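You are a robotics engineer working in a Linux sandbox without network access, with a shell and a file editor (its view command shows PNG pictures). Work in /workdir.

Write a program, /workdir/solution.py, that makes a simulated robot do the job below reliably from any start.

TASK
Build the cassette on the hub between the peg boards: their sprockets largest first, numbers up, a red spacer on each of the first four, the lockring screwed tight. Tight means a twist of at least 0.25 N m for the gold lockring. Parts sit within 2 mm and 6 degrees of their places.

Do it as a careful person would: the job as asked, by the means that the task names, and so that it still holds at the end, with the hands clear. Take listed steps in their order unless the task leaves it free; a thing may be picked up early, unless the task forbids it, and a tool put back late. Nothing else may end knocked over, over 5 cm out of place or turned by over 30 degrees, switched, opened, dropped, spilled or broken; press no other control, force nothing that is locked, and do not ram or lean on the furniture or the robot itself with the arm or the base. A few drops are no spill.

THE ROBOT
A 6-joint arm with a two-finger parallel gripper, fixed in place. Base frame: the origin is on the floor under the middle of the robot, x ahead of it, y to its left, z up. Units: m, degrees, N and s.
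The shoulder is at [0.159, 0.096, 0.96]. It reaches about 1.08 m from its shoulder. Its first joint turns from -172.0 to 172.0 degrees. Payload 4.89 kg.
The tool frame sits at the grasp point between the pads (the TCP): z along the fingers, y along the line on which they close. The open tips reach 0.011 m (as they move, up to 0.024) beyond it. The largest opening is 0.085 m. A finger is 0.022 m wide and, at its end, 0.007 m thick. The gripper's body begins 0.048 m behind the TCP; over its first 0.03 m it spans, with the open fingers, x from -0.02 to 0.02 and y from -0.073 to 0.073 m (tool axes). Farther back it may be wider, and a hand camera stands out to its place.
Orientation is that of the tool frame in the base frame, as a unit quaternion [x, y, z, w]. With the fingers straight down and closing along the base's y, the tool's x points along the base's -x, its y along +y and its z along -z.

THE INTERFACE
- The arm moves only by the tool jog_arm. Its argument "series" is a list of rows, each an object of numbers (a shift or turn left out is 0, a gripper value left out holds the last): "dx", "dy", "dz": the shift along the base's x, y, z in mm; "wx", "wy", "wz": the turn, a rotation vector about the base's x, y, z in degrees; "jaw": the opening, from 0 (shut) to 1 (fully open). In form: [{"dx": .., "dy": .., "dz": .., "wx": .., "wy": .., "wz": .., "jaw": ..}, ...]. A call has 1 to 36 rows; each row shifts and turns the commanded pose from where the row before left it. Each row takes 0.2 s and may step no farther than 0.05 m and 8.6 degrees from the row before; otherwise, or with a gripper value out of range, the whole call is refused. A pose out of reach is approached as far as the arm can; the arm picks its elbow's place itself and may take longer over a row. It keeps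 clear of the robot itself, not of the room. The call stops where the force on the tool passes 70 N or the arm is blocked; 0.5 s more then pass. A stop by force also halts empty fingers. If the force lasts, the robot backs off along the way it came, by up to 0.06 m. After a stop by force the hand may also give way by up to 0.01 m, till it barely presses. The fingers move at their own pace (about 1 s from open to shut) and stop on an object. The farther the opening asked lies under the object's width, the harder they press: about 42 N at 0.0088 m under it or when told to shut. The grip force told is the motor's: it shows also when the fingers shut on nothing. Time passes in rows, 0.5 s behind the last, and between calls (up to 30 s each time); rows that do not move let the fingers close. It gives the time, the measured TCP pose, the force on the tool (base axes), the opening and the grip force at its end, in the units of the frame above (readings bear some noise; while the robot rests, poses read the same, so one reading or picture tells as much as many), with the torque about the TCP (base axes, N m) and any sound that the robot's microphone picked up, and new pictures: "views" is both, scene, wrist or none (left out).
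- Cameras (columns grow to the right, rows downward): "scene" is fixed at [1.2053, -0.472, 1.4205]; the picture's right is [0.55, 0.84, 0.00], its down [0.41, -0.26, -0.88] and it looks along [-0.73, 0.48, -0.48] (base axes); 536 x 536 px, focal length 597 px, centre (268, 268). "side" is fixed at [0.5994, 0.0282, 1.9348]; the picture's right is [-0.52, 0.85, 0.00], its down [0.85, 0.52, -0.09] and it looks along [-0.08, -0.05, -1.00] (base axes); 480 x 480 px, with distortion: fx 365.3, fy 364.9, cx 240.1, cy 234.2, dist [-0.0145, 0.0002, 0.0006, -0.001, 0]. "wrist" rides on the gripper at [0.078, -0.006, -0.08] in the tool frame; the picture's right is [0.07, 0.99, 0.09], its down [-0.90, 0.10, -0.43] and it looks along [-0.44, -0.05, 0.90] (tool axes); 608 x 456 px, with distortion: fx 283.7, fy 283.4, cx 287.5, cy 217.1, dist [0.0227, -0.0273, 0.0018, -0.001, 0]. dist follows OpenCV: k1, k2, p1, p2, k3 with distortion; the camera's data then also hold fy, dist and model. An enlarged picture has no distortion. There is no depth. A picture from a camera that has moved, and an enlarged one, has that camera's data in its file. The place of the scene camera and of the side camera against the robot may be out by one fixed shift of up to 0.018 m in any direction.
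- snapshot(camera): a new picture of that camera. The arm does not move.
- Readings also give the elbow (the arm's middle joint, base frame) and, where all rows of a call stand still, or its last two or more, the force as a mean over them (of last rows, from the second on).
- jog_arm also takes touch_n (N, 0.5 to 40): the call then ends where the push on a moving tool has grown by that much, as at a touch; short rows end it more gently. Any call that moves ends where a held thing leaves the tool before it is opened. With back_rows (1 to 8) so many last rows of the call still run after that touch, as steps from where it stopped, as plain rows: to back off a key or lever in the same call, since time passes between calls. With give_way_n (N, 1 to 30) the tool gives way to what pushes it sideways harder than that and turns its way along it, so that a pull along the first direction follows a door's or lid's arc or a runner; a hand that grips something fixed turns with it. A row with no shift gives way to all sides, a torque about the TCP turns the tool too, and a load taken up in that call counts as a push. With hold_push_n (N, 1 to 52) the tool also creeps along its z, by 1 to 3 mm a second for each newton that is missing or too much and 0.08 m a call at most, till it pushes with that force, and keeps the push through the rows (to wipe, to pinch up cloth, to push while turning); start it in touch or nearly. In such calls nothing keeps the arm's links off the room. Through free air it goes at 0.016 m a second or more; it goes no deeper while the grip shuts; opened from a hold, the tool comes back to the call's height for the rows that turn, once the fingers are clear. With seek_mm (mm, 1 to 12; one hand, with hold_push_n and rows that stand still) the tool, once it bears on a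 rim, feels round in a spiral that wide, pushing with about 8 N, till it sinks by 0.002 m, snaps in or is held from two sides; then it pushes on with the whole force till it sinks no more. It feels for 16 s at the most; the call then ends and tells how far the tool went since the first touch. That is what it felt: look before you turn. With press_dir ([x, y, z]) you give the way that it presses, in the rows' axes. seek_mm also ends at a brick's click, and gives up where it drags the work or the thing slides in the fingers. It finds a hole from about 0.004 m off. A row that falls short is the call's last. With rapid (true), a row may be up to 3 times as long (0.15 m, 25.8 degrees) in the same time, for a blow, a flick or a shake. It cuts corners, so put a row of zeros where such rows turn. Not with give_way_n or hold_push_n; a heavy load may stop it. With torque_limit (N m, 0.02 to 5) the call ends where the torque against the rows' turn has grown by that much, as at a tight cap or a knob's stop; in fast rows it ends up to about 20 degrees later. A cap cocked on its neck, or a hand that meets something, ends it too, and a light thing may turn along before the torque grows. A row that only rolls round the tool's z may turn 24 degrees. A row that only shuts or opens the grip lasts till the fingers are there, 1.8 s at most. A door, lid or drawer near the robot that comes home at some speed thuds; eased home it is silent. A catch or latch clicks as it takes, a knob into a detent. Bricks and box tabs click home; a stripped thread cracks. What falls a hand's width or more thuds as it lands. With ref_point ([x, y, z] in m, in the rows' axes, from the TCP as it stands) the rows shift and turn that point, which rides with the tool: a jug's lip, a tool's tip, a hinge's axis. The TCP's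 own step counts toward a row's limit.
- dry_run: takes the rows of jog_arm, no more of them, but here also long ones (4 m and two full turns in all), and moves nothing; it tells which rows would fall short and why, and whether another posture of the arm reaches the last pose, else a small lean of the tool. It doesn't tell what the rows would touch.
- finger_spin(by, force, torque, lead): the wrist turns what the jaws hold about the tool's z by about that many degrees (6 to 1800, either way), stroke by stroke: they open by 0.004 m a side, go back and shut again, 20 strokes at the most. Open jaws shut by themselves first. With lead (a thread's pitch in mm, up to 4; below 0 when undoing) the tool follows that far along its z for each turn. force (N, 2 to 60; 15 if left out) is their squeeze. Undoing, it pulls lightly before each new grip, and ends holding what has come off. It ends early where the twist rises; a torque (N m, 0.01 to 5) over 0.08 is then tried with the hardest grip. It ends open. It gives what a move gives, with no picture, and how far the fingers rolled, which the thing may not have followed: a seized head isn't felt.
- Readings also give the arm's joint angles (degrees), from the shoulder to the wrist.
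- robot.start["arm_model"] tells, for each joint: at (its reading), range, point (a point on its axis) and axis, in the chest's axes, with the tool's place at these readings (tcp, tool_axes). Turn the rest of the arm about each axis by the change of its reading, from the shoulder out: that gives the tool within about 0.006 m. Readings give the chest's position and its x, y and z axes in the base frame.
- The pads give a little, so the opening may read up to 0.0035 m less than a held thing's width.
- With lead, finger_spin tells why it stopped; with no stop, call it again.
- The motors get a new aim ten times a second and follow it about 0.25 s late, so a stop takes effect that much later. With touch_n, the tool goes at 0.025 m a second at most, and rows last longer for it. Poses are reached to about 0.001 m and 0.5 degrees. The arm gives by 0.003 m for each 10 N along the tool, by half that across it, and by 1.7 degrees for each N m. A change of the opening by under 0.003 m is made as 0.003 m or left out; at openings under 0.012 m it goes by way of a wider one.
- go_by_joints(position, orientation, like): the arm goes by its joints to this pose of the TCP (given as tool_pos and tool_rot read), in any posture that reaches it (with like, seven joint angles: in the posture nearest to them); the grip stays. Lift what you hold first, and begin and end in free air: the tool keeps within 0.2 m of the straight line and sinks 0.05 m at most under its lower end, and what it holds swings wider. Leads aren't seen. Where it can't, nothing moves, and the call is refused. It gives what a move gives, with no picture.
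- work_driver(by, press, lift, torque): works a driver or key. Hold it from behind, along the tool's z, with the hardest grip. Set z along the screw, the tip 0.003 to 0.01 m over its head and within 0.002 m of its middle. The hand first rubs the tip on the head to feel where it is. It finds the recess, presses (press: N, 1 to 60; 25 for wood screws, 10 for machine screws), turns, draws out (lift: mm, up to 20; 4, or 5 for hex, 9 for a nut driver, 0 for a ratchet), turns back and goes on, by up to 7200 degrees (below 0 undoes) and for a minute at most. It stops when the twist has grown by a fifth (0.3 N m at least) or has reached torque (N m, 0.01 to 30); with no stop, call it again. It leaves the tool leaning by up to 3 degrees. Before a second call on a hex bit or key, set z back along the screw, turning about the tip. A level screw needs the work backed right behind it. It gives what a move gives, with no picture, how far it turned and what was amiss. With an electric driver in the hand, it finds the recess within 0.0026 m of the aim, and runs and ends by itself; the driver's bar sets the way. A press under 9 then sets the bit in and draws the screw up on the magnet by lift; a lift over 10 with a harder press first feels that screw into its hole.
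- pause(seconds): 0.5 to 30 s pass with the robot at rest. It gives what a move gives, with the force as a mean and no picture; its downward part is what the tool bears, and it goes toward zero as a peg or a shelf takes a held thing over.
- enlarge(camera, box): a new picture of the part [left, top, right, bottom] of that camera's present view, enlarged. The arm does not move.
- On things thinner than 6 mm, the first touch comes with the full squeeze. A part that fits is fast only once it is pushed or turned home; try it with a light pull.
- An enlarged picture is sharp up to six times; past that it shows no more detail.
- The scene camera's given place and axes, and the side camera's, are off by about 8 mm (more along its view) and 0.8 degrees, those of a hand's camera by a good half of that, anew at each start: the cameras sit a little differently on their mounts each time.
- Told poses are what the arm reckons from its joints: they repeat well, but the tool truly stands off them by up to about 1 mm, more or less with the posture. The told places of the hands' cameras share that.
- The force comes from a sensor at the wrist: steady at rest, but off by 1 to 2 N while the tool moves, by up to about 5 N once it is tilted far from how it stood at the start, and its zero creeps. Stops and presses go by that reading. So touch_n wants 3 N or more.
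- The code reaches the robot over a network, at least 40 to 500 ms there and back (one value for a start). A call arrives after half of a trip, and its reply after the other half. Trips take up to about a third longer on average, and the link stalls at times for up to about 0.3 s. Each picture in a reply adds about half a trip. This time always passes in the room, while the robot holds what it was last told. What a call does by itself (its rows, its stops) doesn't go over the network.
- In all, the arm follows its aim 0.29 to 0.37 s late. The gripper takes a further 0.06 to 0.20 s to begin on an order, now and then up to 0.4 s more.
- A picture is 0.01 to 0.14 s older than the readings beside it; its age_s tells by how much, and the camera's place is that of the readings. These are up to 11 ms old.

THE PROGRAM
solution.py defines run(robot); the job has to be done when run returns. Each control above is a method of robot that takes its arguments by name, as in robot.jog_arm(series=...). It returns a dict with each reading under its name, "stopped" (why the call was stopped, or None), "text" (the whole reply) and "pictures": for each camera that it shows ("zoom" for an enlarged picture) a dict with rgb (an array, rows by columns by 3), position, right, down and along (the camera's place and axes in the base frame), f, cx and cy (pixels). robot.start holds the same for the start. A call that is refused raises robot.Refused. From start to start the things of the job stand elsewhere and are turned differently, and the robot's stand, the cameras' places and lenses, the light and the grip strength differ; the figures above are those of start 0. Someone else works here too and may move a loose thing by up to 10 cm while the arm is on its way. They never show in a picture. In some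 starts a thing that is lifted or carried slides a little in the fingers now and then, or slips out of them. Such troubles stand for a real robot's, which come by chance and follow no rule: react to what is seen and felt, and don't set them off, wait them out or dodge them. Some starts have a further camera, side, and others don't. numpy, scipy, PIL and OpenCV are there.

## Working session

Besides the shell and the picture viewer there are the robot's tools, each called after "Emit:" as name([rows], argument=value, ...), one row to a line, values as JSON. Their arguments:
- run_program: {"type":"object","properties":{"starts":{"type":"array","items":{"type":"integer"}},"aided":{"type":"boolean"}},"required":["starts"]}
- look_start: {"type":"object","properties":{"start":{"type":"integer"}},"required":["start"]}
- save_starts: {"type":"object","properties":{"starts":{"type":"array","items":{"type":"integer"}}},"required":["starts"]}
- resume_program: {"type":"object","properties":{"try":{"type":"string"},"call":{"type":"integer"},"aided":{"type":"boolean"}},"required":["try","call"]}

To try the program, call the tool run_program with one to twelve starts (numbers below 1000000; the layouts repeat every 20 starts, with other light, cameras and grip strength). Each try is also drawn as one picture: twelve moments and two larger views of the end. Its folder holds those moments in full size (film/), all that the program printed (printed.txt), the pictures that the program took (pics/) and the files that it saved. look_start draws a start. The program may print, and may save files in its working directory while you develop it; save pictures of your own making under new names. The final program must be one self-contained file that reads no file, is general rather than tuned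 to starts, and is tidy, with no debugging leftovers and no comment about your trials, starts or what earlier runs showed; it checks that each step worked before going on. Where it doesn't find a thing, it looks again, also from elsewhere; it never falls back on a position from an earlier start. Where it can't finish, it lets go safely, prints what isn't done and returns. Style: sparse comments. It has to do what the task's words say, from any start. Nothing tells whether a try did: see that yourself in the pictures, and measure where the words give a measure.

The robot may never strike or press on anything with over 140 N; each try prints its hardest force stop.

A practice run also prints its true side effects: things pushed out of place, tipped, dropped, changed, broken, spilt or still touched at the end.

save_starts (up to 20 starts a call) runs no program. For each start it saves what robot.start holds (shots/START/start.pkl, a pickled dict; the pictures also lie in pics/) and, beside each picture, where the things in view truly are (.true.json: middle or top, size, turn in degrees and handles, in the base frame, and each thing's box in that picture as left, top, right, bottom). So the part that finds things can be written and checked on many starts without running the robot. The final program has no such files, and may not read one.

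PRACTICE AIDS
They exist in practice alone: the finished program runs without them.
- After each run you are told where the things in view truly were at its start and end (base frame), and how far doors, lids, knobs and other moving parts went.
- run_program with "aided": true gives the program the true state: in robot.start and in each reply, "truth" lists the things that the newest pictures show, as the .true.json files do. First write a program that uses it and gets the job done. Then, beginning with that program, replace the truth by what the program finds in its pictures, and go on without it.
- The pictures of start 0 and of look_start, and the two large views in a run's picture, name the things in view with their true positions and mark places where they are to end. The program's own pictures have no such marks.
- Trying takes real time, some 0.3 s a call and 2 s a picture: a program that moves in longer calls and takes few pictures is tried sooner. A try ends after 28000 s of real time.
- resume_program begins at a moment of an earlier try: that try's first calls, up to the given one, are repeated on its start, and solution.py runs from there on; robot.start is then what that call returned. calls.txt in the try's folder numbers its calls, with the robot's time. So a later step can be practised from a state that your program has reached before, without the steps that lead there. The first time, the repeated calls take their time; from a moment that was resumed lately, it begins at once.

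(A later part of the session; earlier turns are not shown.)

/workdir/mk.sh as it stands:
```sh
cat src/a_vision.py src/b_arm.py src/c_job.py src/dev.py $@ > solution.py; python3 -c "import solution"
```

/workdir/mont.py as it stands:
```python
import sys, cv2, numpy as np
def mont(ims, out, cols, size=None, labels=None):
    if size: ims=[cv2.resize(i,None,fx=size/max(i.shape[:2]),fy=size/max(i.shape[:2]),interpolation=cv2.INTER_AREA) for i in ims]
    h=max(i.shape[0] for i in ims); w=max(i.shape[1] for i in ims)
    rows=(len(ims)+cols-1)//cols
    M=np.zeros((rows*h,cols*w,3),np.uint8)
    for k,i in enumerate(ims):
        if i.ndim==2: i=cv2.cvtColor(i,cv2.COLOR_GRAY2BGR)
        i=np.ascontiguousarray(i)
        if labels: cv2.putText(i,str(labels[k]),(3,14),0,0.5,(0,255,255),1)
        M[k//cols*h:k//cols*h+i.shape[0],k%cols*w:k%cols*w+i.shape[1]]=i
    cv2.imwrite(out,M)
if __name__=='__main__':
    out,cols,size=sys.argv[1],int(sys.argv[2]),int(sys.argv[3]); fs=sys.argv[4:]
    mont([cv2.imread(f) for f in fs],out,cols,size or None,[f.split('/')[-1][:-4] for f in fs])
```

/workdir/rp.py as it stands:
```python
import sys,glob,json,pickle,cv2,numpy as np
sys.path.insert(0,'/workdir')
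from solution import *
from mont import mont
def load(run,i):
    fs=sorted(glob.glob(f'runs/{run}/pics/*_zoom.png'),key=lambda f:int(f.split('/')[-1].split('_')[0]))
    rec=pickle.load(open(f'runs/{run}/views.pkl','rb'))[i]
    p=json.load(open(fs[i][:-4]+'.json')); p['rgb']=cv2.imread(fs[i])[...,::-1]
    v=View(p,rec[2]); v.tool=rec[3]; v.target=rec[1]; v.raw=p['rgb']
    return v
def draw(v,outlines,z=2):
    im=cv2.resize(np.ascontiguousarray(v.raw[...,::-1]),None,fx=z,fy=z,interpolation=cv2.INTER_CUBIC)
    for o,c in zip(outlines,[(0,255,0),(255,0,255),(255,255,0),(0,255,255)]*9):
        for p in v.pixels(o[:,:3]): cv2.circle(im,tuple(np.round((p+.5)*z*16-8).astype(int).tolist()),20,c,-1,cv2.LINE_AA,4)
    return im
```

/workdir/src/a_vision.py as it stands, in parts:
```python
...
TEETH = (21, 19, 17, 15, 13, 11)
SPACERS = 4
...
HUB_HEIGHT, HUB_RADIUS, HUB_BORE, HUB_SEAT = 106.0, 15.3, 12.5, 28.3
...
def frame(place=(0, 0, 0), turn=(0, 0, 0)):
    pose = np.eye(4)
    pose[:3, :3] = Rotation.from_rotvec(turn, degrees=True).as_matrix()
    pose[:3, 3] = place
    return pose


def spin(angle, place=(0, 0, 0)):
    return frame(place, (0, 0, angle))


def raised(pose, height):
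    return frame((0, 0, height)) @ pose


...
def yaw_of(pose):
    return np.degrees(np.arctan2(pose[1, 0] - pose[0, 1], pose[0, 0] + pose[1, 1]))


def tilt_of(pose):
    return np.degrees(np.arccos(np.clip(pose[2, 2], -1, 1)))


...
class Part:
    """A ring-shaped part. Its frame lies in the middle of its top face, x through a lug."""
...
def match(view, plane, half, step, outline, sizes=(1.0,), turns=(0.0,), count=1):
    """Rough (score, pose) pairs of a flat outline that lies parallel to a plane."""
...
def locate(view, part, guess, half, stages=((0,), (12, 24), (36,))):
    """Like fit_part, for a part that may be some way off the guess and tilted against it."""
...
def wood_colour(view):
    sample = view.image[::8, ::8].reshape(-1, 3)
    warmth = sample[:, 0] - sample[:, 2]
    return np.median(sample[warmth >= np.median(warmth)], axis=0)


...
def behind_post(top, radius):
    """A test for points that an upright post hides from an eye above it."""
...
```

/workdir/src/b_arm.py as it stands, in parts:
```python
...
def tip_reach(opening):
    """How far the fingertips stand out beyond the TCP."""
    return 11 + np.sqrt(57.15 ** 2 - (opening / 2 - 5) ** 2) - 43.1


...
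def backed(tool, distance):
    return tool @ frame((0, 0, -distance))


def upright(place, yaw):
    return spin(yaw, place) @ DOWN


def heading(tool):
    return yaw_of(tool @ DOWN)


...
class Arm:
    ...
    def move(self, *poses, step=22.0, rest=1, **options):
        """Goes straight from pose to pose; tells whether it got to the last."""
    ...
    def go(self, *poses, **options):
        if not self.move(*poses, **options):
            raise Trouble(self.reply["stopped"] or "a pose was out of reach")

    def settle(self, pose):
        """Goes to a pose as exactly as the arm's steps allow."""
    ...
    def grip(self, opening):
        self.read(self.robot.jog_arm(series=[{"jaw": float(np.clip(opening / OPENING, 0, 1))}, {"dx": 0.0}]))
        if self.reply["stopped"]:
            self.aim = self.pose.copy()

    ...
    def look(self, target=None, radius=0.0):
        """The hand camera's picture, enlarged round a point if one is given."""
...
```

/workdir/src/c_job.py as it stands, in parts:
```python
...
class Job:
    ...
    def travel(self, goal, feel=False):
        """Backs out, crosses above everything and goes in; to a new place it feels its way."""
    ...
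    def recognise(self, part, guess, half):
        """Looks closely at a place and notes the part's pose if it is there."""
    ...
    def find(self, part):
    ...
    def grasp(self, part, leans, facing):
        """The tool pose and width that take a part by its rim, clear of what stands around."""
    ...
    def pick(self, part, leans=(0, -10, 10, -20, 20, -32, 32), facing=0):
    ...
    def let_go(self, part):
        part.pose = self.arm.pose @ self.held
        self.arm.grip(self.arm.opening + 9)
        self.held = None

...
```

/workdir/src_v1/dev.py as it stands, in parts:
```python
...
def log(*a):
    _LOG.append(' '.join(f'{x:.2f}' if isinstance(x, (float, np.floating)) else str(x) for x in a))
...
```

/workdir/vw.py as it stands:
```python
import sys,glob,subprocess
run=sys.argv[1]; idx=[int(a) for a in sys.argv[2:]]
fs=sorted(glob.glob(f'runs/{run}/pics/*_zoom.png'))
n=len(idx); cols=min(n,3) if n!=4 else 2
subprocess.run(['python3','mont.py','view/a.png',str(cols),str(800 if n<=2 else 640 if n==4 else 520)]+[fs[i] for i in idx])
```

```bash
cd /workdir && cat > resume.py <<'EOF'
"""python3 resume.py RUN VIEW -> src/res.py (restores the job's state as at that view); prints the call number"""
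from rp import *
import re
run,V=sys.argv[1],int(sys.argv[2])
arr=lambda s:np.array(s.split(),float)
seen=[];inv_done=False;done=[];gave=False;wood=None
for l in open(f'runs/{run}/log.txt'):
    A=re.findall(r'\[([-\d. e+]*)\]',l)
    m=re.match(r'\s+#view (\d+)',l)
    if m:
        view=int(m.group(1))
        if view>=V: break
    if l.startswith('hub'): top=arr(A[1]); s=float(l.split()[-1])
    if l.startswith('spline'): yaw=float(l.split()[1])
    if l.startswith('sightings') and wood is None: wood=wood_colour(load(run,view))
    if l.startswith('inventory'): inv_done=True
    m=re.match(r'(.*) seen ([\d.]+).*yaw ([-\d.]+)',l)
    if m and not inv_done and float(m.group(2))>0.55: seen.append((m.group(1),arr(A[0]).tolist(),float(m.group(3))))
    if l.startswith('CRASH gave'): gave=True
    if l.startswith('DONE'): done.append(not gave); gave=False
fix=pickle.load(open(f'runs/{run}/views.pkl','rb'))[V][2]
open('src/res.py','w').write(f'''

def restore(robot):
    j = Job(robot)
    top, s = np.array({top.tolist()}), {s}
    j.arm.fix, j.arm.blinds, j.scale = np.array({fix.tolist()}), [behind_post(top, 16.3 * s)], s
    j.hub = spin({yaw}, top)
    j.bench = j.floor = top[2] - HUB_HEIGHT * s
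    j.level, j.cruise, j.lost_near, j.wood = top[2] - HUB_SEAT * s, top[2] + 55, top[:2], np.array({wood.tolist()})
    for k, teeth in enumerate(TEETH):
        j.waiting += [Part("sprocket", s, teeth)] + [Part("spacer", s)] * (k < SPACERS)
    j.waiting.append(Part("lockring", s))
    for name, place, yaw in {seen}:
        p = next((p for p in j.waiting if p.name == name and p.pose is None), None)
        if p: p.pose = spin(yaw, place)
    j.homes = [p.pose for p in j.waiting if p.pose is not None]
    for ok in {done}:
        p = j.waiting.pop(0)
        if ok:
            j.stack.append(p); j.level += p.height; p.pose = frame((*top[:2], j.level))
            if p.teeth: j.floor = j.level
    return j
''')
print([l.strip() for l in open(f'runs/{run}/calls.txt') if 'enlarge' in l][V])
EOF
OMP_NUM_THREADS=1 python3 resume.py 012_start23 44; cat > src/exp.py <<'EOF'

def _run(robot):
    j = restore(robot); arm = j.arm; part = j.waiting[0]
    part.pose = spin(68.84, (495.07, -692.55, 879.23))
    spot = np.array([420, -660, 0.])
    for w in (85, 78, 60, 40):
        arm.grip(w)
        goal = upright(spot + [0, 0, j.bench + tip_reach(arm.opening)], 0)
        j.travel(raised(goal, 20)) if w == 85 else None
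        arm.settle(raised(goal, 4))
        out = []
        for d in (2, 0, -1, -2, -3, -4, -6, -8):
            arm.move(raised(goal, d), rest=3)
            out.append(f'{d}:{arm.pose[2, 3] - goal[2, 3]:.1f}/{arm.force[2]:.1f}N/{arm.reply["torque"][0]:.2f}')
            if arm.force[2] > 12: break
        print(arm.opening, *out)
        arm.go(raised(goal, 20))
    print('bench', j.bench)
EOF
sh mk.sh src/res.py src/exp.py
```

```text
120 296.4 s enlarge
```

Emit:
resume_program(try="012_start23", call=120)

```text
start 23: the program crashed; ended at 337 s after 26 calls; force stops 0; side effects: none; picture: runs/013_start23/film.png
truly, at the start (base frame, m): twenty-one tooth sprocket middle [0.555, 0.046, 0.925], turned 102.0 degrees; red cassette spacer middle [0.447, -0.034, 0.899], turned -98.0 degrees; nineteen tooth sprocket middle [0.569, -0.517, 0.925], turned -105.0 degrees; red cassette spacer middle [0.445, -0.103, 0.899], turned 101.0 degrees; seventeen tooth sprocket middle [0.549, -0.083, 0.899], turned -82.0 degrees; red cassette spacer middle [0.474, -0.545, 0.899], turned -67.0 degrees; fifteen tooth sprocket middle [0.54, -0.398, 0.899], turned -83.0 degrees; red cassette spacer middle [0.455, -0.468, 0.899], turned -103.0 degrees; thirteen tooth sprocket middle [0.45, 0.045, 0.899], turned -81.0 degrees; eleven tooth sprocket middle [0.436, -0.389, 0.9], turned 109.0 degrees; gold lockring middle [0.405, -0.241, 0.886], turned -112.0 degrees; peg board middle [0.498, -0.027, 0.903], turned -91.0 degrees; rim gauge arm middle [0.747, 0.027, 1.016], turned to 60.0 degrees (shut 0.0, open 60.0)
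truly, at the end (base frame, m): twenty-one tooth sprocket middle [0.495, -0.693, 0.878], turned -171.0 degrees; red cassette spacer middle [0.447, -0.034, 0.899], turned -98.0 degrees; nineteen tooth sprocket middle [0.569, -0.517, 0.925], turned -105.0 degrees; red cassette spacer middle [0.445, -0.103, 0.899], turned 101.0 degrees; seventeen tooth sprocket middle [0.549, -0.083, 0.899], turned -82.0 degrees; red cassette spacer middle [0.474, -0.545, 0.899], turned -67.0 degrees; fifteen tooth sprocket middle [0.54, -0.398, 0.899], turned -83.0 degrees; red cassette spacer middle [0.455, -0.468, 0.899], turned -103.0 degrees; thirteen tooth sprocket middle [0.45, 0.045, 0.899], turned -81.0 degrees; eleven tooth sprocket middle [0.436, -0.389, 0.9], turned 109.0 degrees; gold lockring middle [0.405, -0.241, 0.886], turned -112.0 degrees; peg board middle [0.505, -0.458, 0.903], turned -77.0 degrees; bare chain middle [0.682, -0.65, 0.885], turned -41.0 degrees; bare chain middle [0.686, -0.52, 0.885], turned -111.0 degrees; greasy chain middle [0.69, -0.35, 0.885], turned 179.0 degrees
truly, parts that move: rim gauge arm turns from 0 (shut) to 60 (open) degrees: 60 at the start, 60 to 60 on the way, 60 at the end; spares top drawer slides from 0 (shut) to 420 (open) mm: 0 at the start, 0 to 0 on the way, 0 at the end; wax pot switch turns from -24 (shut) to 24 (open) degrees: -24 at the start, -24 to -24 on the way, -24 at the end; hub bearing slides from 0 (shut) to 7 (open) mm: 0 at the start, 0 to 0 on the way, 0 at the end
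85.8 2:2.2/0.3N/-0.03 0:0.3/0.2N/0.04 -1:-0.2/0.7N/0.07 -2:-0.3/3.8N/0.12 -3:-0.3/5.7N/0.14 -4:-0.3/7.7N/0.15 -6:-0.3/11.4N/0.19 -8:-0.4/15.4N/0.25
76.8 2:2.1/0.0N/-0.01 0:0.3/0.4N/0.01 -1:-0.1/1.7N/0.11 -2:-0.2/4.6N/0.12 -3:-0.4/6.4N/0.16 -4:-0.6/8.3N/0.14 -6:0.1/11.7N/0.15 -8:-0.0/16.1N/0.23
Traceback (most recent call last):
  File "solution.py", line 1138, in run
    _run(robot)
    ~~~~^^^^^^^
  File "solution.py", line 1183, in _run
    arm.go(raised(goal, 20))
    ~~~~~~^^^^^^^^^^^^^^^^^^
  File "solution.py", line 576, in go
    raise Trouble(self.reply["stopped"] or "a pose was out of reach")
<run_path>.Trouble: stopped in row 3: the held thing left the tool; the commanded pose is now the measured one
```

```bash
cd /workdir; python3 vw.py 012_start23 45 46
```

```text
(no output)
```

View /workdir/view/a.png

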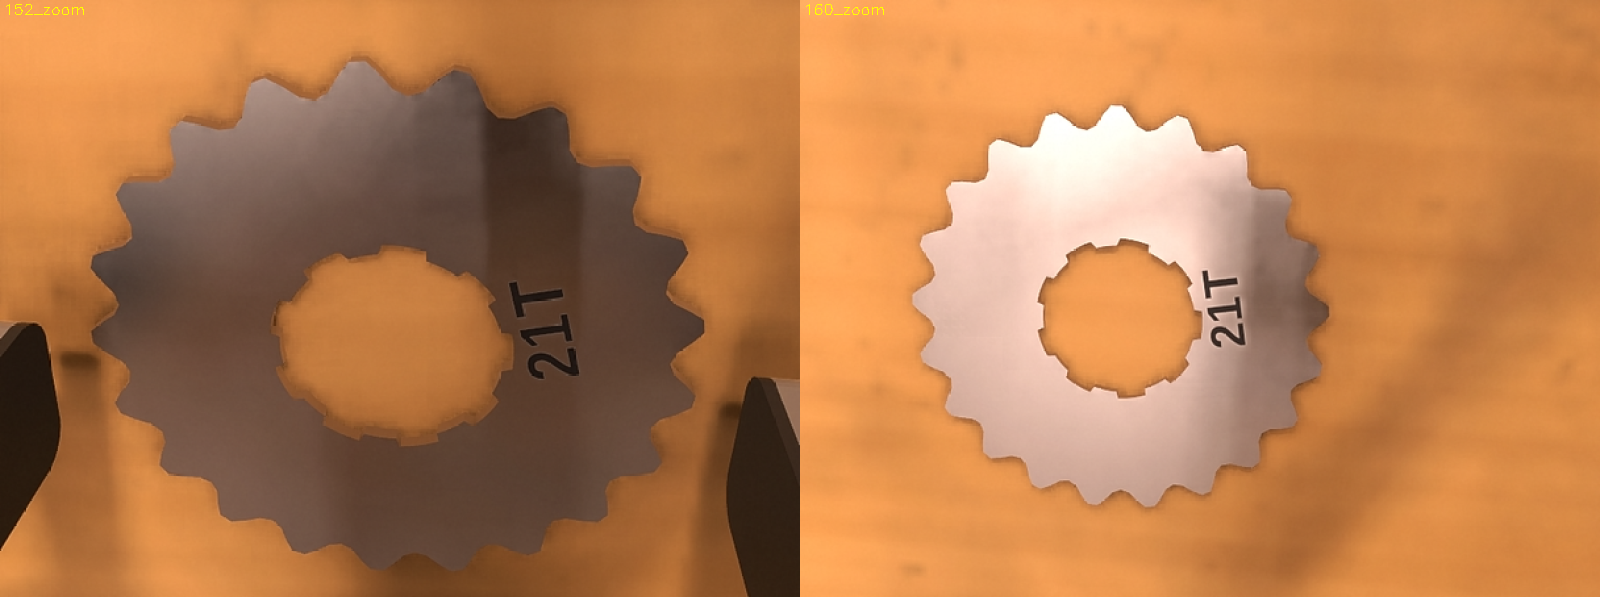

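```bash
cd /workdir && cat > src/exp.py <<'EOF'

def _run(robot):
    j = restore(robot); arm = j.arm; part = j.waiting[0]
    part.pose = spin(68.84, (495.07, -692.55, 879.23))
    for push, light in ((1, 0), (4, 0), (8, 0), (-1, 1), (1, 1), (4, 1), (8, 1), (-1, 0)):
        arm.grip(85)
        j.travel(upright((*part.pose[:2, 3], j.bench + 70), 0))
        j.recognise(part, part.pose, 25)
        tool, width, depth, shallow = j.grasp(part, (0,), 0)
        tool = upright((*tool[:2, 3], j.bench + tip_reach(arm.opening)), heading(tool))
        arm.settle(raised(tool, 5))
        arm.move(raised(tool, -push), step=2, rest=2)
        a = f'push {push} light {light} z {arm.pose[2, 3] - tool[2, 3]:.1f} F {arm.force[2]:.1f}'
        arm.grip(width - 2 if light else 0)
        b = f'| shut {arm.opening:.1f} z {arm.pose[2, 3] - tool[2, 3]:.1f} F {arm.force[2]:.1f} T {arm.reply["torque"][0]} G {arm.reply["grasp_force"]}'
        arm.move(raised(tool, 14), step=3, rest=3)
        c = f'| up {arm.opening:.1f}'
        if arm.opening > 70:
            s, pose = locate(arm.look(part.pose[:3, 3] + [0, 0, 8], 55), part, raised(part.pose, 11), 12)
            c += f' depth {tip_reach(width) - (inv(arm.pose) @ pose)[2, 3]:.1f} tilt {tilt_of(pose):.1f}'
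            arm.move(raised(tool, 4), step=3, rest=2)
        print(a, b, c)
EOF
sh mk.sh src/res.py src/exp.py
```

```text
(no output)
```

Emit:
resume_program(try="012_start23", call=120)

```text
start 23: the program ran to its end; ended at 443 s after 72 calls; force stops 0; side effects: cassette cog21 is still touched; picture: runs/014_start23/film.png
truly, at the start (base frame, m): twenty-one tooth sprocket middle [0.555, 0.046, 0.925], turned 102.0 degrees; red cassette spacer middle [0.447, -0.034, 0.899], turned -98.0 degrees; nineteen tooth sprocket middle [0.569, -0.517, 0.925], turned -105.0 degrees; red cassette spacer middle [0.445, -0.103, 0.899], turned 101.0 degrees; seventeen tooth sprocket middle [0.549, -0.083, 0.899], turned -82.0 degrees; red cassette spacer middle [0.474, -0.545, 0.899], turned -67.0 degrees; fifteen tooth sprocket middle [0.54, -0.398, 0.899], turned -83.0 degrees; red cassette spacer middle [0.455, -0.468, 0.899], turned -103.0 degrees; thirteen tooth sprocket middle [0.45, 0.045, 0.899], turned -81.0 degrees; eleven tooth sprocket middle [0.436, -0.389, 0.9], turned 109.0 degrees; gold lockring middle [0.405, -0.241, 0.886], turned -112.0 degrees; peg board middle [0.498, -0.027, 0.903], turned -91.0 degrees; rim gauge arm middle [0.747, 0.027, 1.016], turned to 60.0 degrees (shut 0.0, open 60.0)
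truly, at the end (base frame, m): twenty-one tooth sprocket middle [0.49, -0.74, 0.878], turned -170.0 degrees; red cassette spacer middle [0.447, -0.034, 0.899], turned -98.0 degrees; nineteen tooth sprocket middle [0.569, -0.517, 0.925], turned -105.0 degrees; red cassette spacer middle [0.445, -0.103, 0.899], turned 101.0 degrees; seventeen tooth sprocket middle [0.549, -0.083, 0.899], turned -82.0 degrees; red cassette spacer middle [0.474, -0.545, 0.899], turned -67.0 degrees; fifteen tooth sprocket middle [0.54, -0.398, 0.899], turned -83.0 degrees; red cassette spacer middle [0.455, -0.468, 0.899], turned -103.0 degrees; thirteen tooth sprocket middle [0.45, 0.045, 0.899], turned -81.0 degrees; eleven tooth sprocket middle [0.436, -0.389, 0.9], turned 109.0 degrees; gold lockring middle [0.405, -0.241, 0.886], turned -112.0 degrees; bare chain middle [0.682, -0.65, 0.885], turned -41.0 degrees; peg board middle [0.505, -0.458, 0.903], turned -77.0 degrees; bare chain middle [0.686, -0.52, 0.885], turned -111.0 degrees; greasy chain middle [0.69, -0.35, 0.885], turned 179.0 degrees
truly, parts that move: rim gauge arm turns from 0 (shut) to 60 (open) degrees: 60 at the start, 60 to 60 on the way, 60 at the end; hub bearing slides from 0 (shut) to 7 (open) mm: 0 at the start, 0 to 0 on the way, 0 at the end
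push 1 light 0 z -0.3 F 0.7 | shut 0.0 z 14.6 F 17.6 T 0.07 G 25.7 | up 0.0
push 4 light 0 z -0.4 F 5.0 | shut 0.0 z 14.5 F 22.9 T 0.02 G 25.3 | up 0.0
push 8 light 0 z -0.6 F 13.9 | shut 0.0 z 14.4 F 31.6 T 0.07 G 28.5 | up 0.0
push -1 light 1 z 0.2 F 0.3 | shut 73.9 z 5.2 F 5.8 T 0.19 G 4.6 | up 76.8 depth -4.5 tilt 0.1
push 1 light 1 z -0.4 F 1.1 | shut 73.3 z 5.8 F 7.2 T 0.09 G 2.5 | up 76.8 depth -6.8 tilt 0.1
push 4 light 1 z -0.5 F 7.1 | shut 75.5 z 4.8 F 13.1 T 0.17 G 8.6 | up 76.8 depth -4.2 tilt 0.1
push 8 light 1 z -0.8 F 12.7 | shut 78.7 z 3.2 F 16.1 T 0.25 G 10.4 | up 76.8 depth 0.0 tilt 0.1
push -1 light 0 z 1.2 F -0.1 | shut 0.0 z 14.5 F 14.1 T 0.05 G 28.2 | up 0.0
```

```bash
cd /workdir && cat > fp.py <<'EOF'
import sys,re,glob,collections
import numpy as np
arr=lambda s:np.array(s.split(),float)
C=collections.defaultdict(list)
for d in sorted(glob.glob(f'runs/{sys.argv[1]}*')):
    cur=None
    for l in open(d+'/log.txt'):
        A=re.findall(r'\[([-\d. e+]*)\]',l)
        m=re.match(r'(.*) seen ([\d.]+) .*tilt ([\d.]+)',l)
        if m: name,tilt=m.group(1)[:3],float(m.group(3))
        if l.startswith(' grasp'):
            w=l.split(); cur=dict(n=name,lean=round(float(w[7]),-1),depth=float(w[3])) if tilt<1.5 and float(w[3])<3.5 else None
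        if cur is None: continue
        if l.startswith(' at'): cur['at']=(arr(A[0])[2].round(1),arr(A[1])[2].round(1))
        if l.startswith(' shut'): w=l.split(); cur['shut']=(round(float(w[1])-float(w[3]),1),arr(A[0])[2].round(1),float(w[-1]))
        if l.startswith((' hand','TROUBLE')) and 'shut' in cur:
            ok=l.startswith(' hand'); C[(cur['n'] if cur['n'] in('spa','11T') else 'T',cur['lean'])].append(2 if ok else int('left' in l))
            if (ok or 'left' in l) and cur['n']!='spa': print(d[9:],cur['n'],cur['lean'],*cur['at'],'|',*cur['shut'],l[:34].strip())
            cur=None
for k,v in sorted(C.items()): print(k,'miss/left/ok',np.bincount(v,minlength=3))
EOF
python3 fp.py 012; grep -n 'hand 0' runs/009_start4/log.txt | head -3 | cut -c1-60; python3 vw.py 009_start4 32
```

```text
start20 15T 0.0 0.4 -0.3 | -0.3 1.7 34.4 hand 0.67 [0.11 0.06 0.12] [-0.1
start21 15T 0.0 -0.2 1.0 | -0.2 2.1 33.3 hand 0.70 [-0.05  0.02 -0.45] [ 1
start21 15T 0.0 -0.2 0.1 | -0.5 2.4 33.3 TROUBLE stopped in row 3: the held
start21 15T 0.0 0.2 0.7 | -1.4 3.0 31.4 TROUBLE stopped in row 2: the held
start21 15T 0.0 -0.1 0.0 | -0.5 2.3 32.7 TROUBLE stopped in row 3: the held
start21 15T 0.0 -0.6 0.0 | -0.2 2.4 32.9 TROUBLE stopped in row 11: the hel
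start21 15T 0.0 -0.7 0.9 | -0.2 3.0 33.1 hand 0.71 [-0.09 -0.25  0.27] [-0
start23 21T 10.0 -0.2 1.4 | -0.0 5.3 34.5 hand 0.83 [ 0.18 -0.05  2.09] [-0
start24 17T 0.0 -0.6 1.4 | -0.1 3.2 40.6 hand 0.80 [-0.08 -0.44  0.74] [-0
start25 13T 0.0 0.4 1.1 | -0.3 2.9 32.3 hand 0.76 [-0.02  0.45  0.34] [-0
start26 13T 0.0 0.1 0.9 | 0.0 3.8 20.5 TROUBLE stopped in row 12: the hel
start32 21T 10.0 -1.0 3.4 | -0.4 4.9 38.3 hand 0.84 [-0.04  0.34  2.27] [-0
('T', 0.0) miss/left/ok [112   5   5]
('T', 10.0) miss/left/ok [0 0 2]
('spa', 0.0) miss/left/ok [11  2 80]
60: hand 0.82 [ 0.28 -0.14 -0.1 ] [ 0.35 -1.98 -0.12] w 81.6
62: hand 0.84 [-0.01 -0.01  0.04] [ 0.01 -0.    0.01] w 81.6
77: hand 0.78 [-0.39 -0.15  0.02] [0.21 0.34 0.  ] w 40.30 v
```

View /workdir/view/a.png

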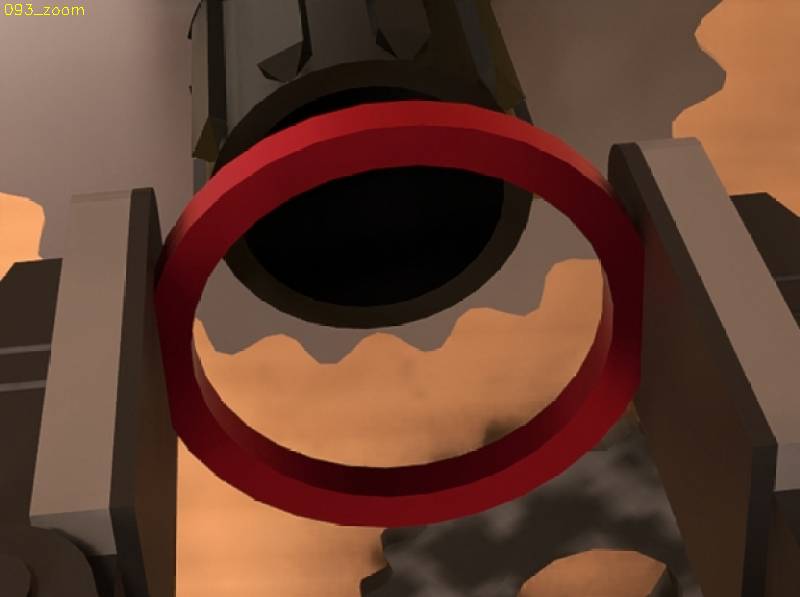

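```bash
cd /workdir && cat > src/exp.py <<'EOF'

def _run(robot):
    j = restore(robot); arm = j.arm
    def trials(part, spot):
        for lean, corner, push in ((10, 11, 1), (10, 5, 1), (10, 5, 4), (-10, 5, 2), (6, 6, 2), (18, 3, 1), (18, 3, 4), (-18, 3, 2), (30, 1, 2)):
            j.travel(upright((*part.pose[:2, 3], j.bench + 70), 0))
            if not j.recognise(part, part.pose, 30): print('lost'); return
            tool, width, depth, shallow = j.grasp(part, (0,), 0)
            arm.grip(width + 8)
            tool = spin(heading(tool), (*part.pose[:2, 3], j.bench)) @ frame((np.sign(lean) * corner, 0, 0), (0, lean, 0)) @ upright((-11 * np.sign(lean), 0, tip_reach(width)), 0)
            arm.settle(backed(tool, 7))
            arm.move(backed(tool, -push), step=2, rest=2)
            a = f'{part.name[:3]} {lean} {corner} {push} F {arm.force[2]:.1f}'
            arm.grip(0)
            b = f'| shut {arm.opening - width:.1f} F {arm.force[2]:.1f}'
            arm.move(raised(tool, 14), step=3, rest=0)
            arm.move(frame((0, 40, 14)) @ tool, frame((*(spot - part.pose[:2, 3]), 14)) @ tool, rest=10)
            c = f'| up {arm.opening - width:.1f}'
            if arm.opening > width - 4:
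                guess = spin(yaw_of(part.pose), (*spot, j.bench + 16))
                s, part.pose = locate(arm.look(guess[:3, 3], part.radius + 12), part, guess, 12)
                c += f' z {part.pose[2, 3] - guess[2, 3]:.1f} tilt {tilt_of(part.pose):.1f}'
                arm.move(raised(arm.aim, -12), step=3, rest=2)
            arm.grip(85)
            print(a, b, c)
    part = j.waiting[0]
    part.pose = spin(68.84, (495.07, -692.55, 879.23))
    trials(part, np.array([520., -680]))
    part = j.waiting[8]; j.waiting.insert(0, j.waiting.pop(8))
    j.find(part); j.pick(part)
    goal = spin(yaw_of(part.pose), (425, -665, j.bench + 13))
    j.travel(goal @ inv(j.held)); j.let_go(part); part.pose = raised(goal, -11)
    trials(part, goal[:2, 3])
EOF
sh mk.sh src/res.py src/exp.py
```

```text
(no output)
```

Emit:
resume_program(try="012_start23", call=120)

```text
start 23: the program ran to its end; ended at 767 s after 228 calls; force stops 0; side effects: none; picture: runs/015_start23/film.png
truly, at the start (base frame, m): twenty-one tooth sprocket middle [0.555, 0.046, 0.925], turned 102.0 degrees; red cassette spacer middle [0.447, -0.034, 0.899], turned -98.0 degrees; nineteen tooth sprocket middle [0.569, -0.517, 0.925], turned -105.0 degrees; red cassette spacer middle [0.445, -0.103, 0.899], turned 101.0 degrees; seventeen tooth sprocket middle [0.549, -0.083, 0.899], turned -82.0 degrees; red cassette spacer middle [0.474, -0.545, 0.899], turned -67.0 degrees; fifteen tooth sprocket middle [0.54, -0.398, 0.899], turned -83.0 degrees; red cassette spacer middle [0.455, -0.468, 0.899], turned -103.0 degrees; thirteen tooth sprocket middle [0.45, 0.045, 0.899], turned -81.0 degrees; eleven tooth sprocket middle [0.436, -0.389, 0.9], turned 109.0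 degrees; gold lockring middle [0.405, -0.241, 0.886], turned -112.0 degrees; peg board middle [0.498, -0.027, 0.903], turned -91.0 degrees; rim gauge arm middle [0.747, 0.027, 1.016], turned to 60.0 degrees (shut 0.0, open 60.0)
truly, at the end (base frame, m): twenty-one tooth sprocket middle [0.521, -0.68, 0.878], turned -171.0 degrees; red cassette spacer middle [0.447, -0.034, 0.899], turned -98.0 degrees; nineteen tooth sprocket middle [0.569, -0.517, 0.925], turned -105.0 degrees; red cassette spacer middle [0.445, -0.103, 0.899], turned 101.0 degrees; seventeen tooth sprocket middle [0.549, -0.083, 0.899], turned -82.0 degrees; red cassette spacer middle [0.474, -0.545, 0.899], turned -67.0 degrees; fifteen tooth sprocket middle [0.54, -0.398, 0.899], turned -83.0 degrees; red cassette spacer middle [0.455, -0.468, 0.899], turned -103.0 degrees; thirteen tooth sprocket middle [0.427, -0.665, 0.878], turned -85.0 degrees; eleven tooth sprocket middle [0.436, -0.389, 0.9], turned 109.0 degrees; gold lockring middle [0.405, -0.241, 0.886], turned -112.0 degrees; peg board middle [0.505, -0.458, 0.903], turned -77.0 degrees; bare chain middle [0.682, -0.65, 0.885], turned -41.0 degrees; bare chain middle [0.686, -0.52, 0.885], turned -111.0 degrees; greasy chain middle [0.69, -0.35, 0.885], turned 179.0 degrees
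truly, parts that move: rim gauge arm turns from 0 (shut) to 60 (open) degrees: 60 at the start, 60 to 60 on the way, 60 at the end; hub bearing slides from 0 (shut) to 7 (open) mm: 0 at the start, 0 to 0 on the way, 0 at the end; spares top drawer slides from 0 (shut) to 420 (open) mm: 0 at the start, 0 to 0 on the way, 0 at the end; spares fourth drawer slides from 0 (shut) to 420 (open) mm: 44.1 at the start, 44.1 to 44.1 on the way, 44.1 at the end
21T 10 11 1 F 0.2 | shut -0.4 F 1.8 | up -0.4 z -0.6 tilt 0.1
21T 10 5 1 F 0.3 | shut -0.1 F 2.2 | up -0.1 z -0.8 tilt 0.0
21T 10 5 4 F 1.9 | shut -0.1 F 7.0 | up -0.1 z -0.5 tilt 0.1
21T -10 5 2 F -0.5 | shut -0.1 F 2.8 | up -0.1 z -0.3 tilt 0.2
21T 6 6 2 F 0.5 | shut -0.1 F 2.9 | up -0.1 z -0.2 tilt 0.5
21T 18 3 1 F 0.7 | shut -0.1 F 2.2 | up -0.1 z 0.1 tilt 0.1
21T 18 3 4 F 2.1 | shut -0.1 F 6.7 | up -0.1 z 0.0 tilt 0.2
21T -18 3 2 F -0.6 | shut -0.1 F 2.1 | up -0.1 z -0.1 tilt 0.2
21T 30 1 2 F -0.3 | shut -0.1 F 3.9 | up -0.1 z -1.0 tilt 0.3
13T 10 11 1 F 0.2 | shut -49.4 F 7.5 | up -49.4
13T 10 5 1 F 0.6 | shut -0.1 F 2.3 | up -0.1 z 0.1 tilt 0.1
13T 10 5 4 F 3.6 | shut 0.2 F 7.6 | up 0.2 z 0.3 tilt 0.2
13T -10 5 2 F -0.2 | shut -0.1 F 2.9 | up -0.1 z -0.1 tilt 0.1
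13T 6 6 2 F 0.7 | shut -0.1 F 3.5 | up -0.1 z 0.1 tilt 0.1
13T 18 3 1 F 0.3 | shut -0.1 F 2.2 | up -0.1 z 0.1 tilt 0.1
13T 18 3 4 F 3.0 | shut 0.2 F 6.3 | up 0.2 z 1.4 tilt 0.1
13T -18 3 2 F -0.3 | shut 0.2 F 2.3 | up 0.2 z 0.2 tilt 0.4
13T 30 1 2 F 0.2 | shut 0.2 F 2.2 | up 0.2 z -0.3 tilt 0.3
```

```bash
cd /workdir && cat > sl.sh <<'EOF'
# sh sl.sh RUN FROMPATTERN N : compact log excerpt
sed -n "/$2/,\$p" runs/$1/log.txt | sed -E 's/the force on the tool changed.*/touch/; s/; the commanded pose[^[]*//; s/ sprocket//; s/ off \[[^]]*\]//; s/  +/ /g; s/#view ([0-9]+) t=.*/v\1/' | awk '/^ v[0-9]/{printf "%s",$0; next} /^ (lugs|ink)/{printf "%s;",$0; next} {print}' | head -$3 | cut -c1-170
EOF
sh sl.sh 012_start31 'DROP 15T' 12; echo; sh sl.sh 012_start20 'view 165 ' 14; echo;  sh sl.sh 012_start20 'view 48 ' 12; grep -B4 'passed' runs/012*/log.txt | grep -v 'lugs\|ink\|TROUBLE\|^--' | sed -E 's/runs.012_start//; s/.log.txt//; s/  +/ /g' | cut -c1-130
```

```text
DROP 15T 2 of 15
TROUBLE dropped [-0.33 -0.17 27.95] 0.00
SEARCH 15T
 v11115T seen 0.20 [ 499.55 -296.64 951.02] tilt 8.54 yaw 106.74 True
 v112sightings []
 v113sightings [('15T', 0.45, 528, -558, 898), ('15T', 0.41, 523, -555, 908), ('15T', 0.36, 526, -554, 907), ('15T', 0.35, 523, -552, 910), ('15T', 0.31, 524, -559, 906),
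 v11415T seen 0.27 [ 526.13 -556.43 902.82] tilt 36.79 yaw 70.89 True
 v11515T seen 0.18 [ 407.26 -451.06 810.92] tilt 47.46 yaw 12.09 False
 v116sightings [('15T', 0.37, 588, -664, 932), ('15T', 0.34, 604, -554, 925)]
 v11715T seen 0.30 [ 585.3 -661.9 918.94] tilt 33.78 yaw 23.82 True
 v11815T seen 0.32 [ 604.28 -556.44 917.2 ] tilt 32.29 yaw 82.77 True
 v119sightings [('15T', 0.38, 630, -156, 918)]

 v16517T seen 0.81 [640.17 124.39 905.51] tilt 21.52 yaw -94.58 True
 lugs 0.91; ink 0.00;FLIP 17T [-101.93 465.01 -27.8 ] 21.52
 grasp 19.66 depth 9.00 heading 10.91 tilt 12.15 ground 7.49
 v16617T seen 0.73 [639.93 123.72 905.11] tilt 21.28 yaw -94.61 True
 lugs 0.79; ink 0.05; at [ 0.29 -0.58 0.06] [-0.4 -0.7 -0.1] room 8.89
 shut 67.20 expect 67.11 [-0.41 -0.73 1.97] 34.40
 v167 hand 0.71 [ 0.73 0. -0.72] [-0.07 -0.29 0.16] w 67.20 vs hub [ 66.64 -321.95 -35.32] 0.31 F [ 0.44 -1.04 -0.52]
 NOTE 1263.40 stopped in row 7: touch
 v16817T seen 0.13 [ 735.96 -356.26 925.66] tilt 35.91 yaw -46.27 False
 v16917T seen 0.15 [ 740.2 -344.58 925.68] tilt 20.17 yaw 18.21 False
 v17017T seen 0.18 [ 739.26 -328.13 941.44] tilt 40.02 yaw -86.95 False
SEARCH 17T
 v17117T seen 0.26 [666.09 -15.83 960.22] tilt 7.77 yaw 88.94 True
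 v172sightings []

 v48spacer seen 0.85 [ 618.91 -270.42 907.06] tilt 0.14 yaw -2.21 True
 grasp 104.00 depth 6.21 heading 0.00 tilt 0.14 ground 7.61
 v49spacer seen 0.75 [ 618.95 -270.81 907.36] tilt 0.15 yaw -2.21 True
 at [-0.11 0.01 -0.05] [-0.6 -1.2 0.6] room 9.09
 shut 41.30 expect 41.81 [-0.33 -0.87 0.48] 34.40
 v50 hand 0.75 [ 0.14 0.03 -1.48] [0.14 0.3 0. ] w 40.30 vs hub [ 0.31 -0.39 21.62] 0.42 F [-0.19 -0.73 -0.18]
 NOTE 359.30 stopped in row 7: touch
 v51 hand 0.79 [-0.1 -0.01 0.04] [ 0.08 -0.05 0. ] w 40.30 vs hub [ 0.75 -1.54 6.26] 0.52 F [ 0. -1.3 1.2]
 v52 hand 0.78 [ 0.03 0.01 -0.04] [0.02 0.05 0. ] w 40.30 vs hub [ 0.33 -0.23 13.51] 0.46 F [-0.32 -0.64 -0.65]
 NOTE 365.10 stopped in row 7: touch
 v53 hand 0.79 [-0.04 -0. 0.03] [ 0.04 -0.02 0. ] w 40.30 vs hub [ 0.24 -0.22 6.72] 0.12 F [ 0.2 -1.3 1.3]
 v54 hand 0.79 [ 0.04 0. -0.05] [-0.02 0.03 0. ] w 40.30 vs hub [-0.66 0.42 14.05] 0.13 F [-0.37 -0.91 -0.39]
21-21T sprocket seen 0.72 [638.13 117.41 880.2 ] off [0.02 0.02 0.34] tilt 0.11 yaw 69.58 True
21- at [-0.54 -2.51 -0.09] [ 0.43 -0.61 2.87] room 1.46
21: NOTE 481.30 stops so far: 1, the hardest at 70 N | stopped in row 1: the force on the tool passed its limit at 70 N (the readi
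29-21T sprocket seen 0.61 [ 648.45 -192.1 899.08] off [-0.55 0.46 0.03] tilt 0.11 yaw 19.24 True
29- at [ 0.34 -1.74 -0.73] [ 0.26 -0.2 2.55] room 0.63
29: NOTE 404.30 stops so far: 1, the hardest at 70 N | stopped in row 1: the force on the tool passed its limit at 70 N (the readi
32- at [ 0.37 -0.23 0.55] [ 0.2 0.3 -0.1] room 8.90
32- shut 42.90 expect 41.80 [-0.3 0.74 1.07] 39.00
32- #view 69 t=599.8
32- hand 0.86 [-2.15 0.32 -1.28] [ 0.79 -6.5 0.26] w 42.90 vs hub [ 4.45 1.32 29.18] 7.31 F [ 6.08 3.28 18.95]
32: NOTE 605.70 stops so far: 1, the hardest at 79 N | stopped in row 2: the force on the tool passed its limit at 79 N (the readi
36-21T sprocket seen 0.68 [714.96 229.61 878.37] off [-0.21 -0.4 -0.62] tilt 0.18 yaw 65.77 True
36- at [-0.05 0.32 0.11] [ 0.5 -0.7 0. ] room 7.11
36: NOTE 406.00 stops so far: 1, the hardest at 70 N | stopped in row 1: the force on the tool passed its limit at 70 N (the readi
```

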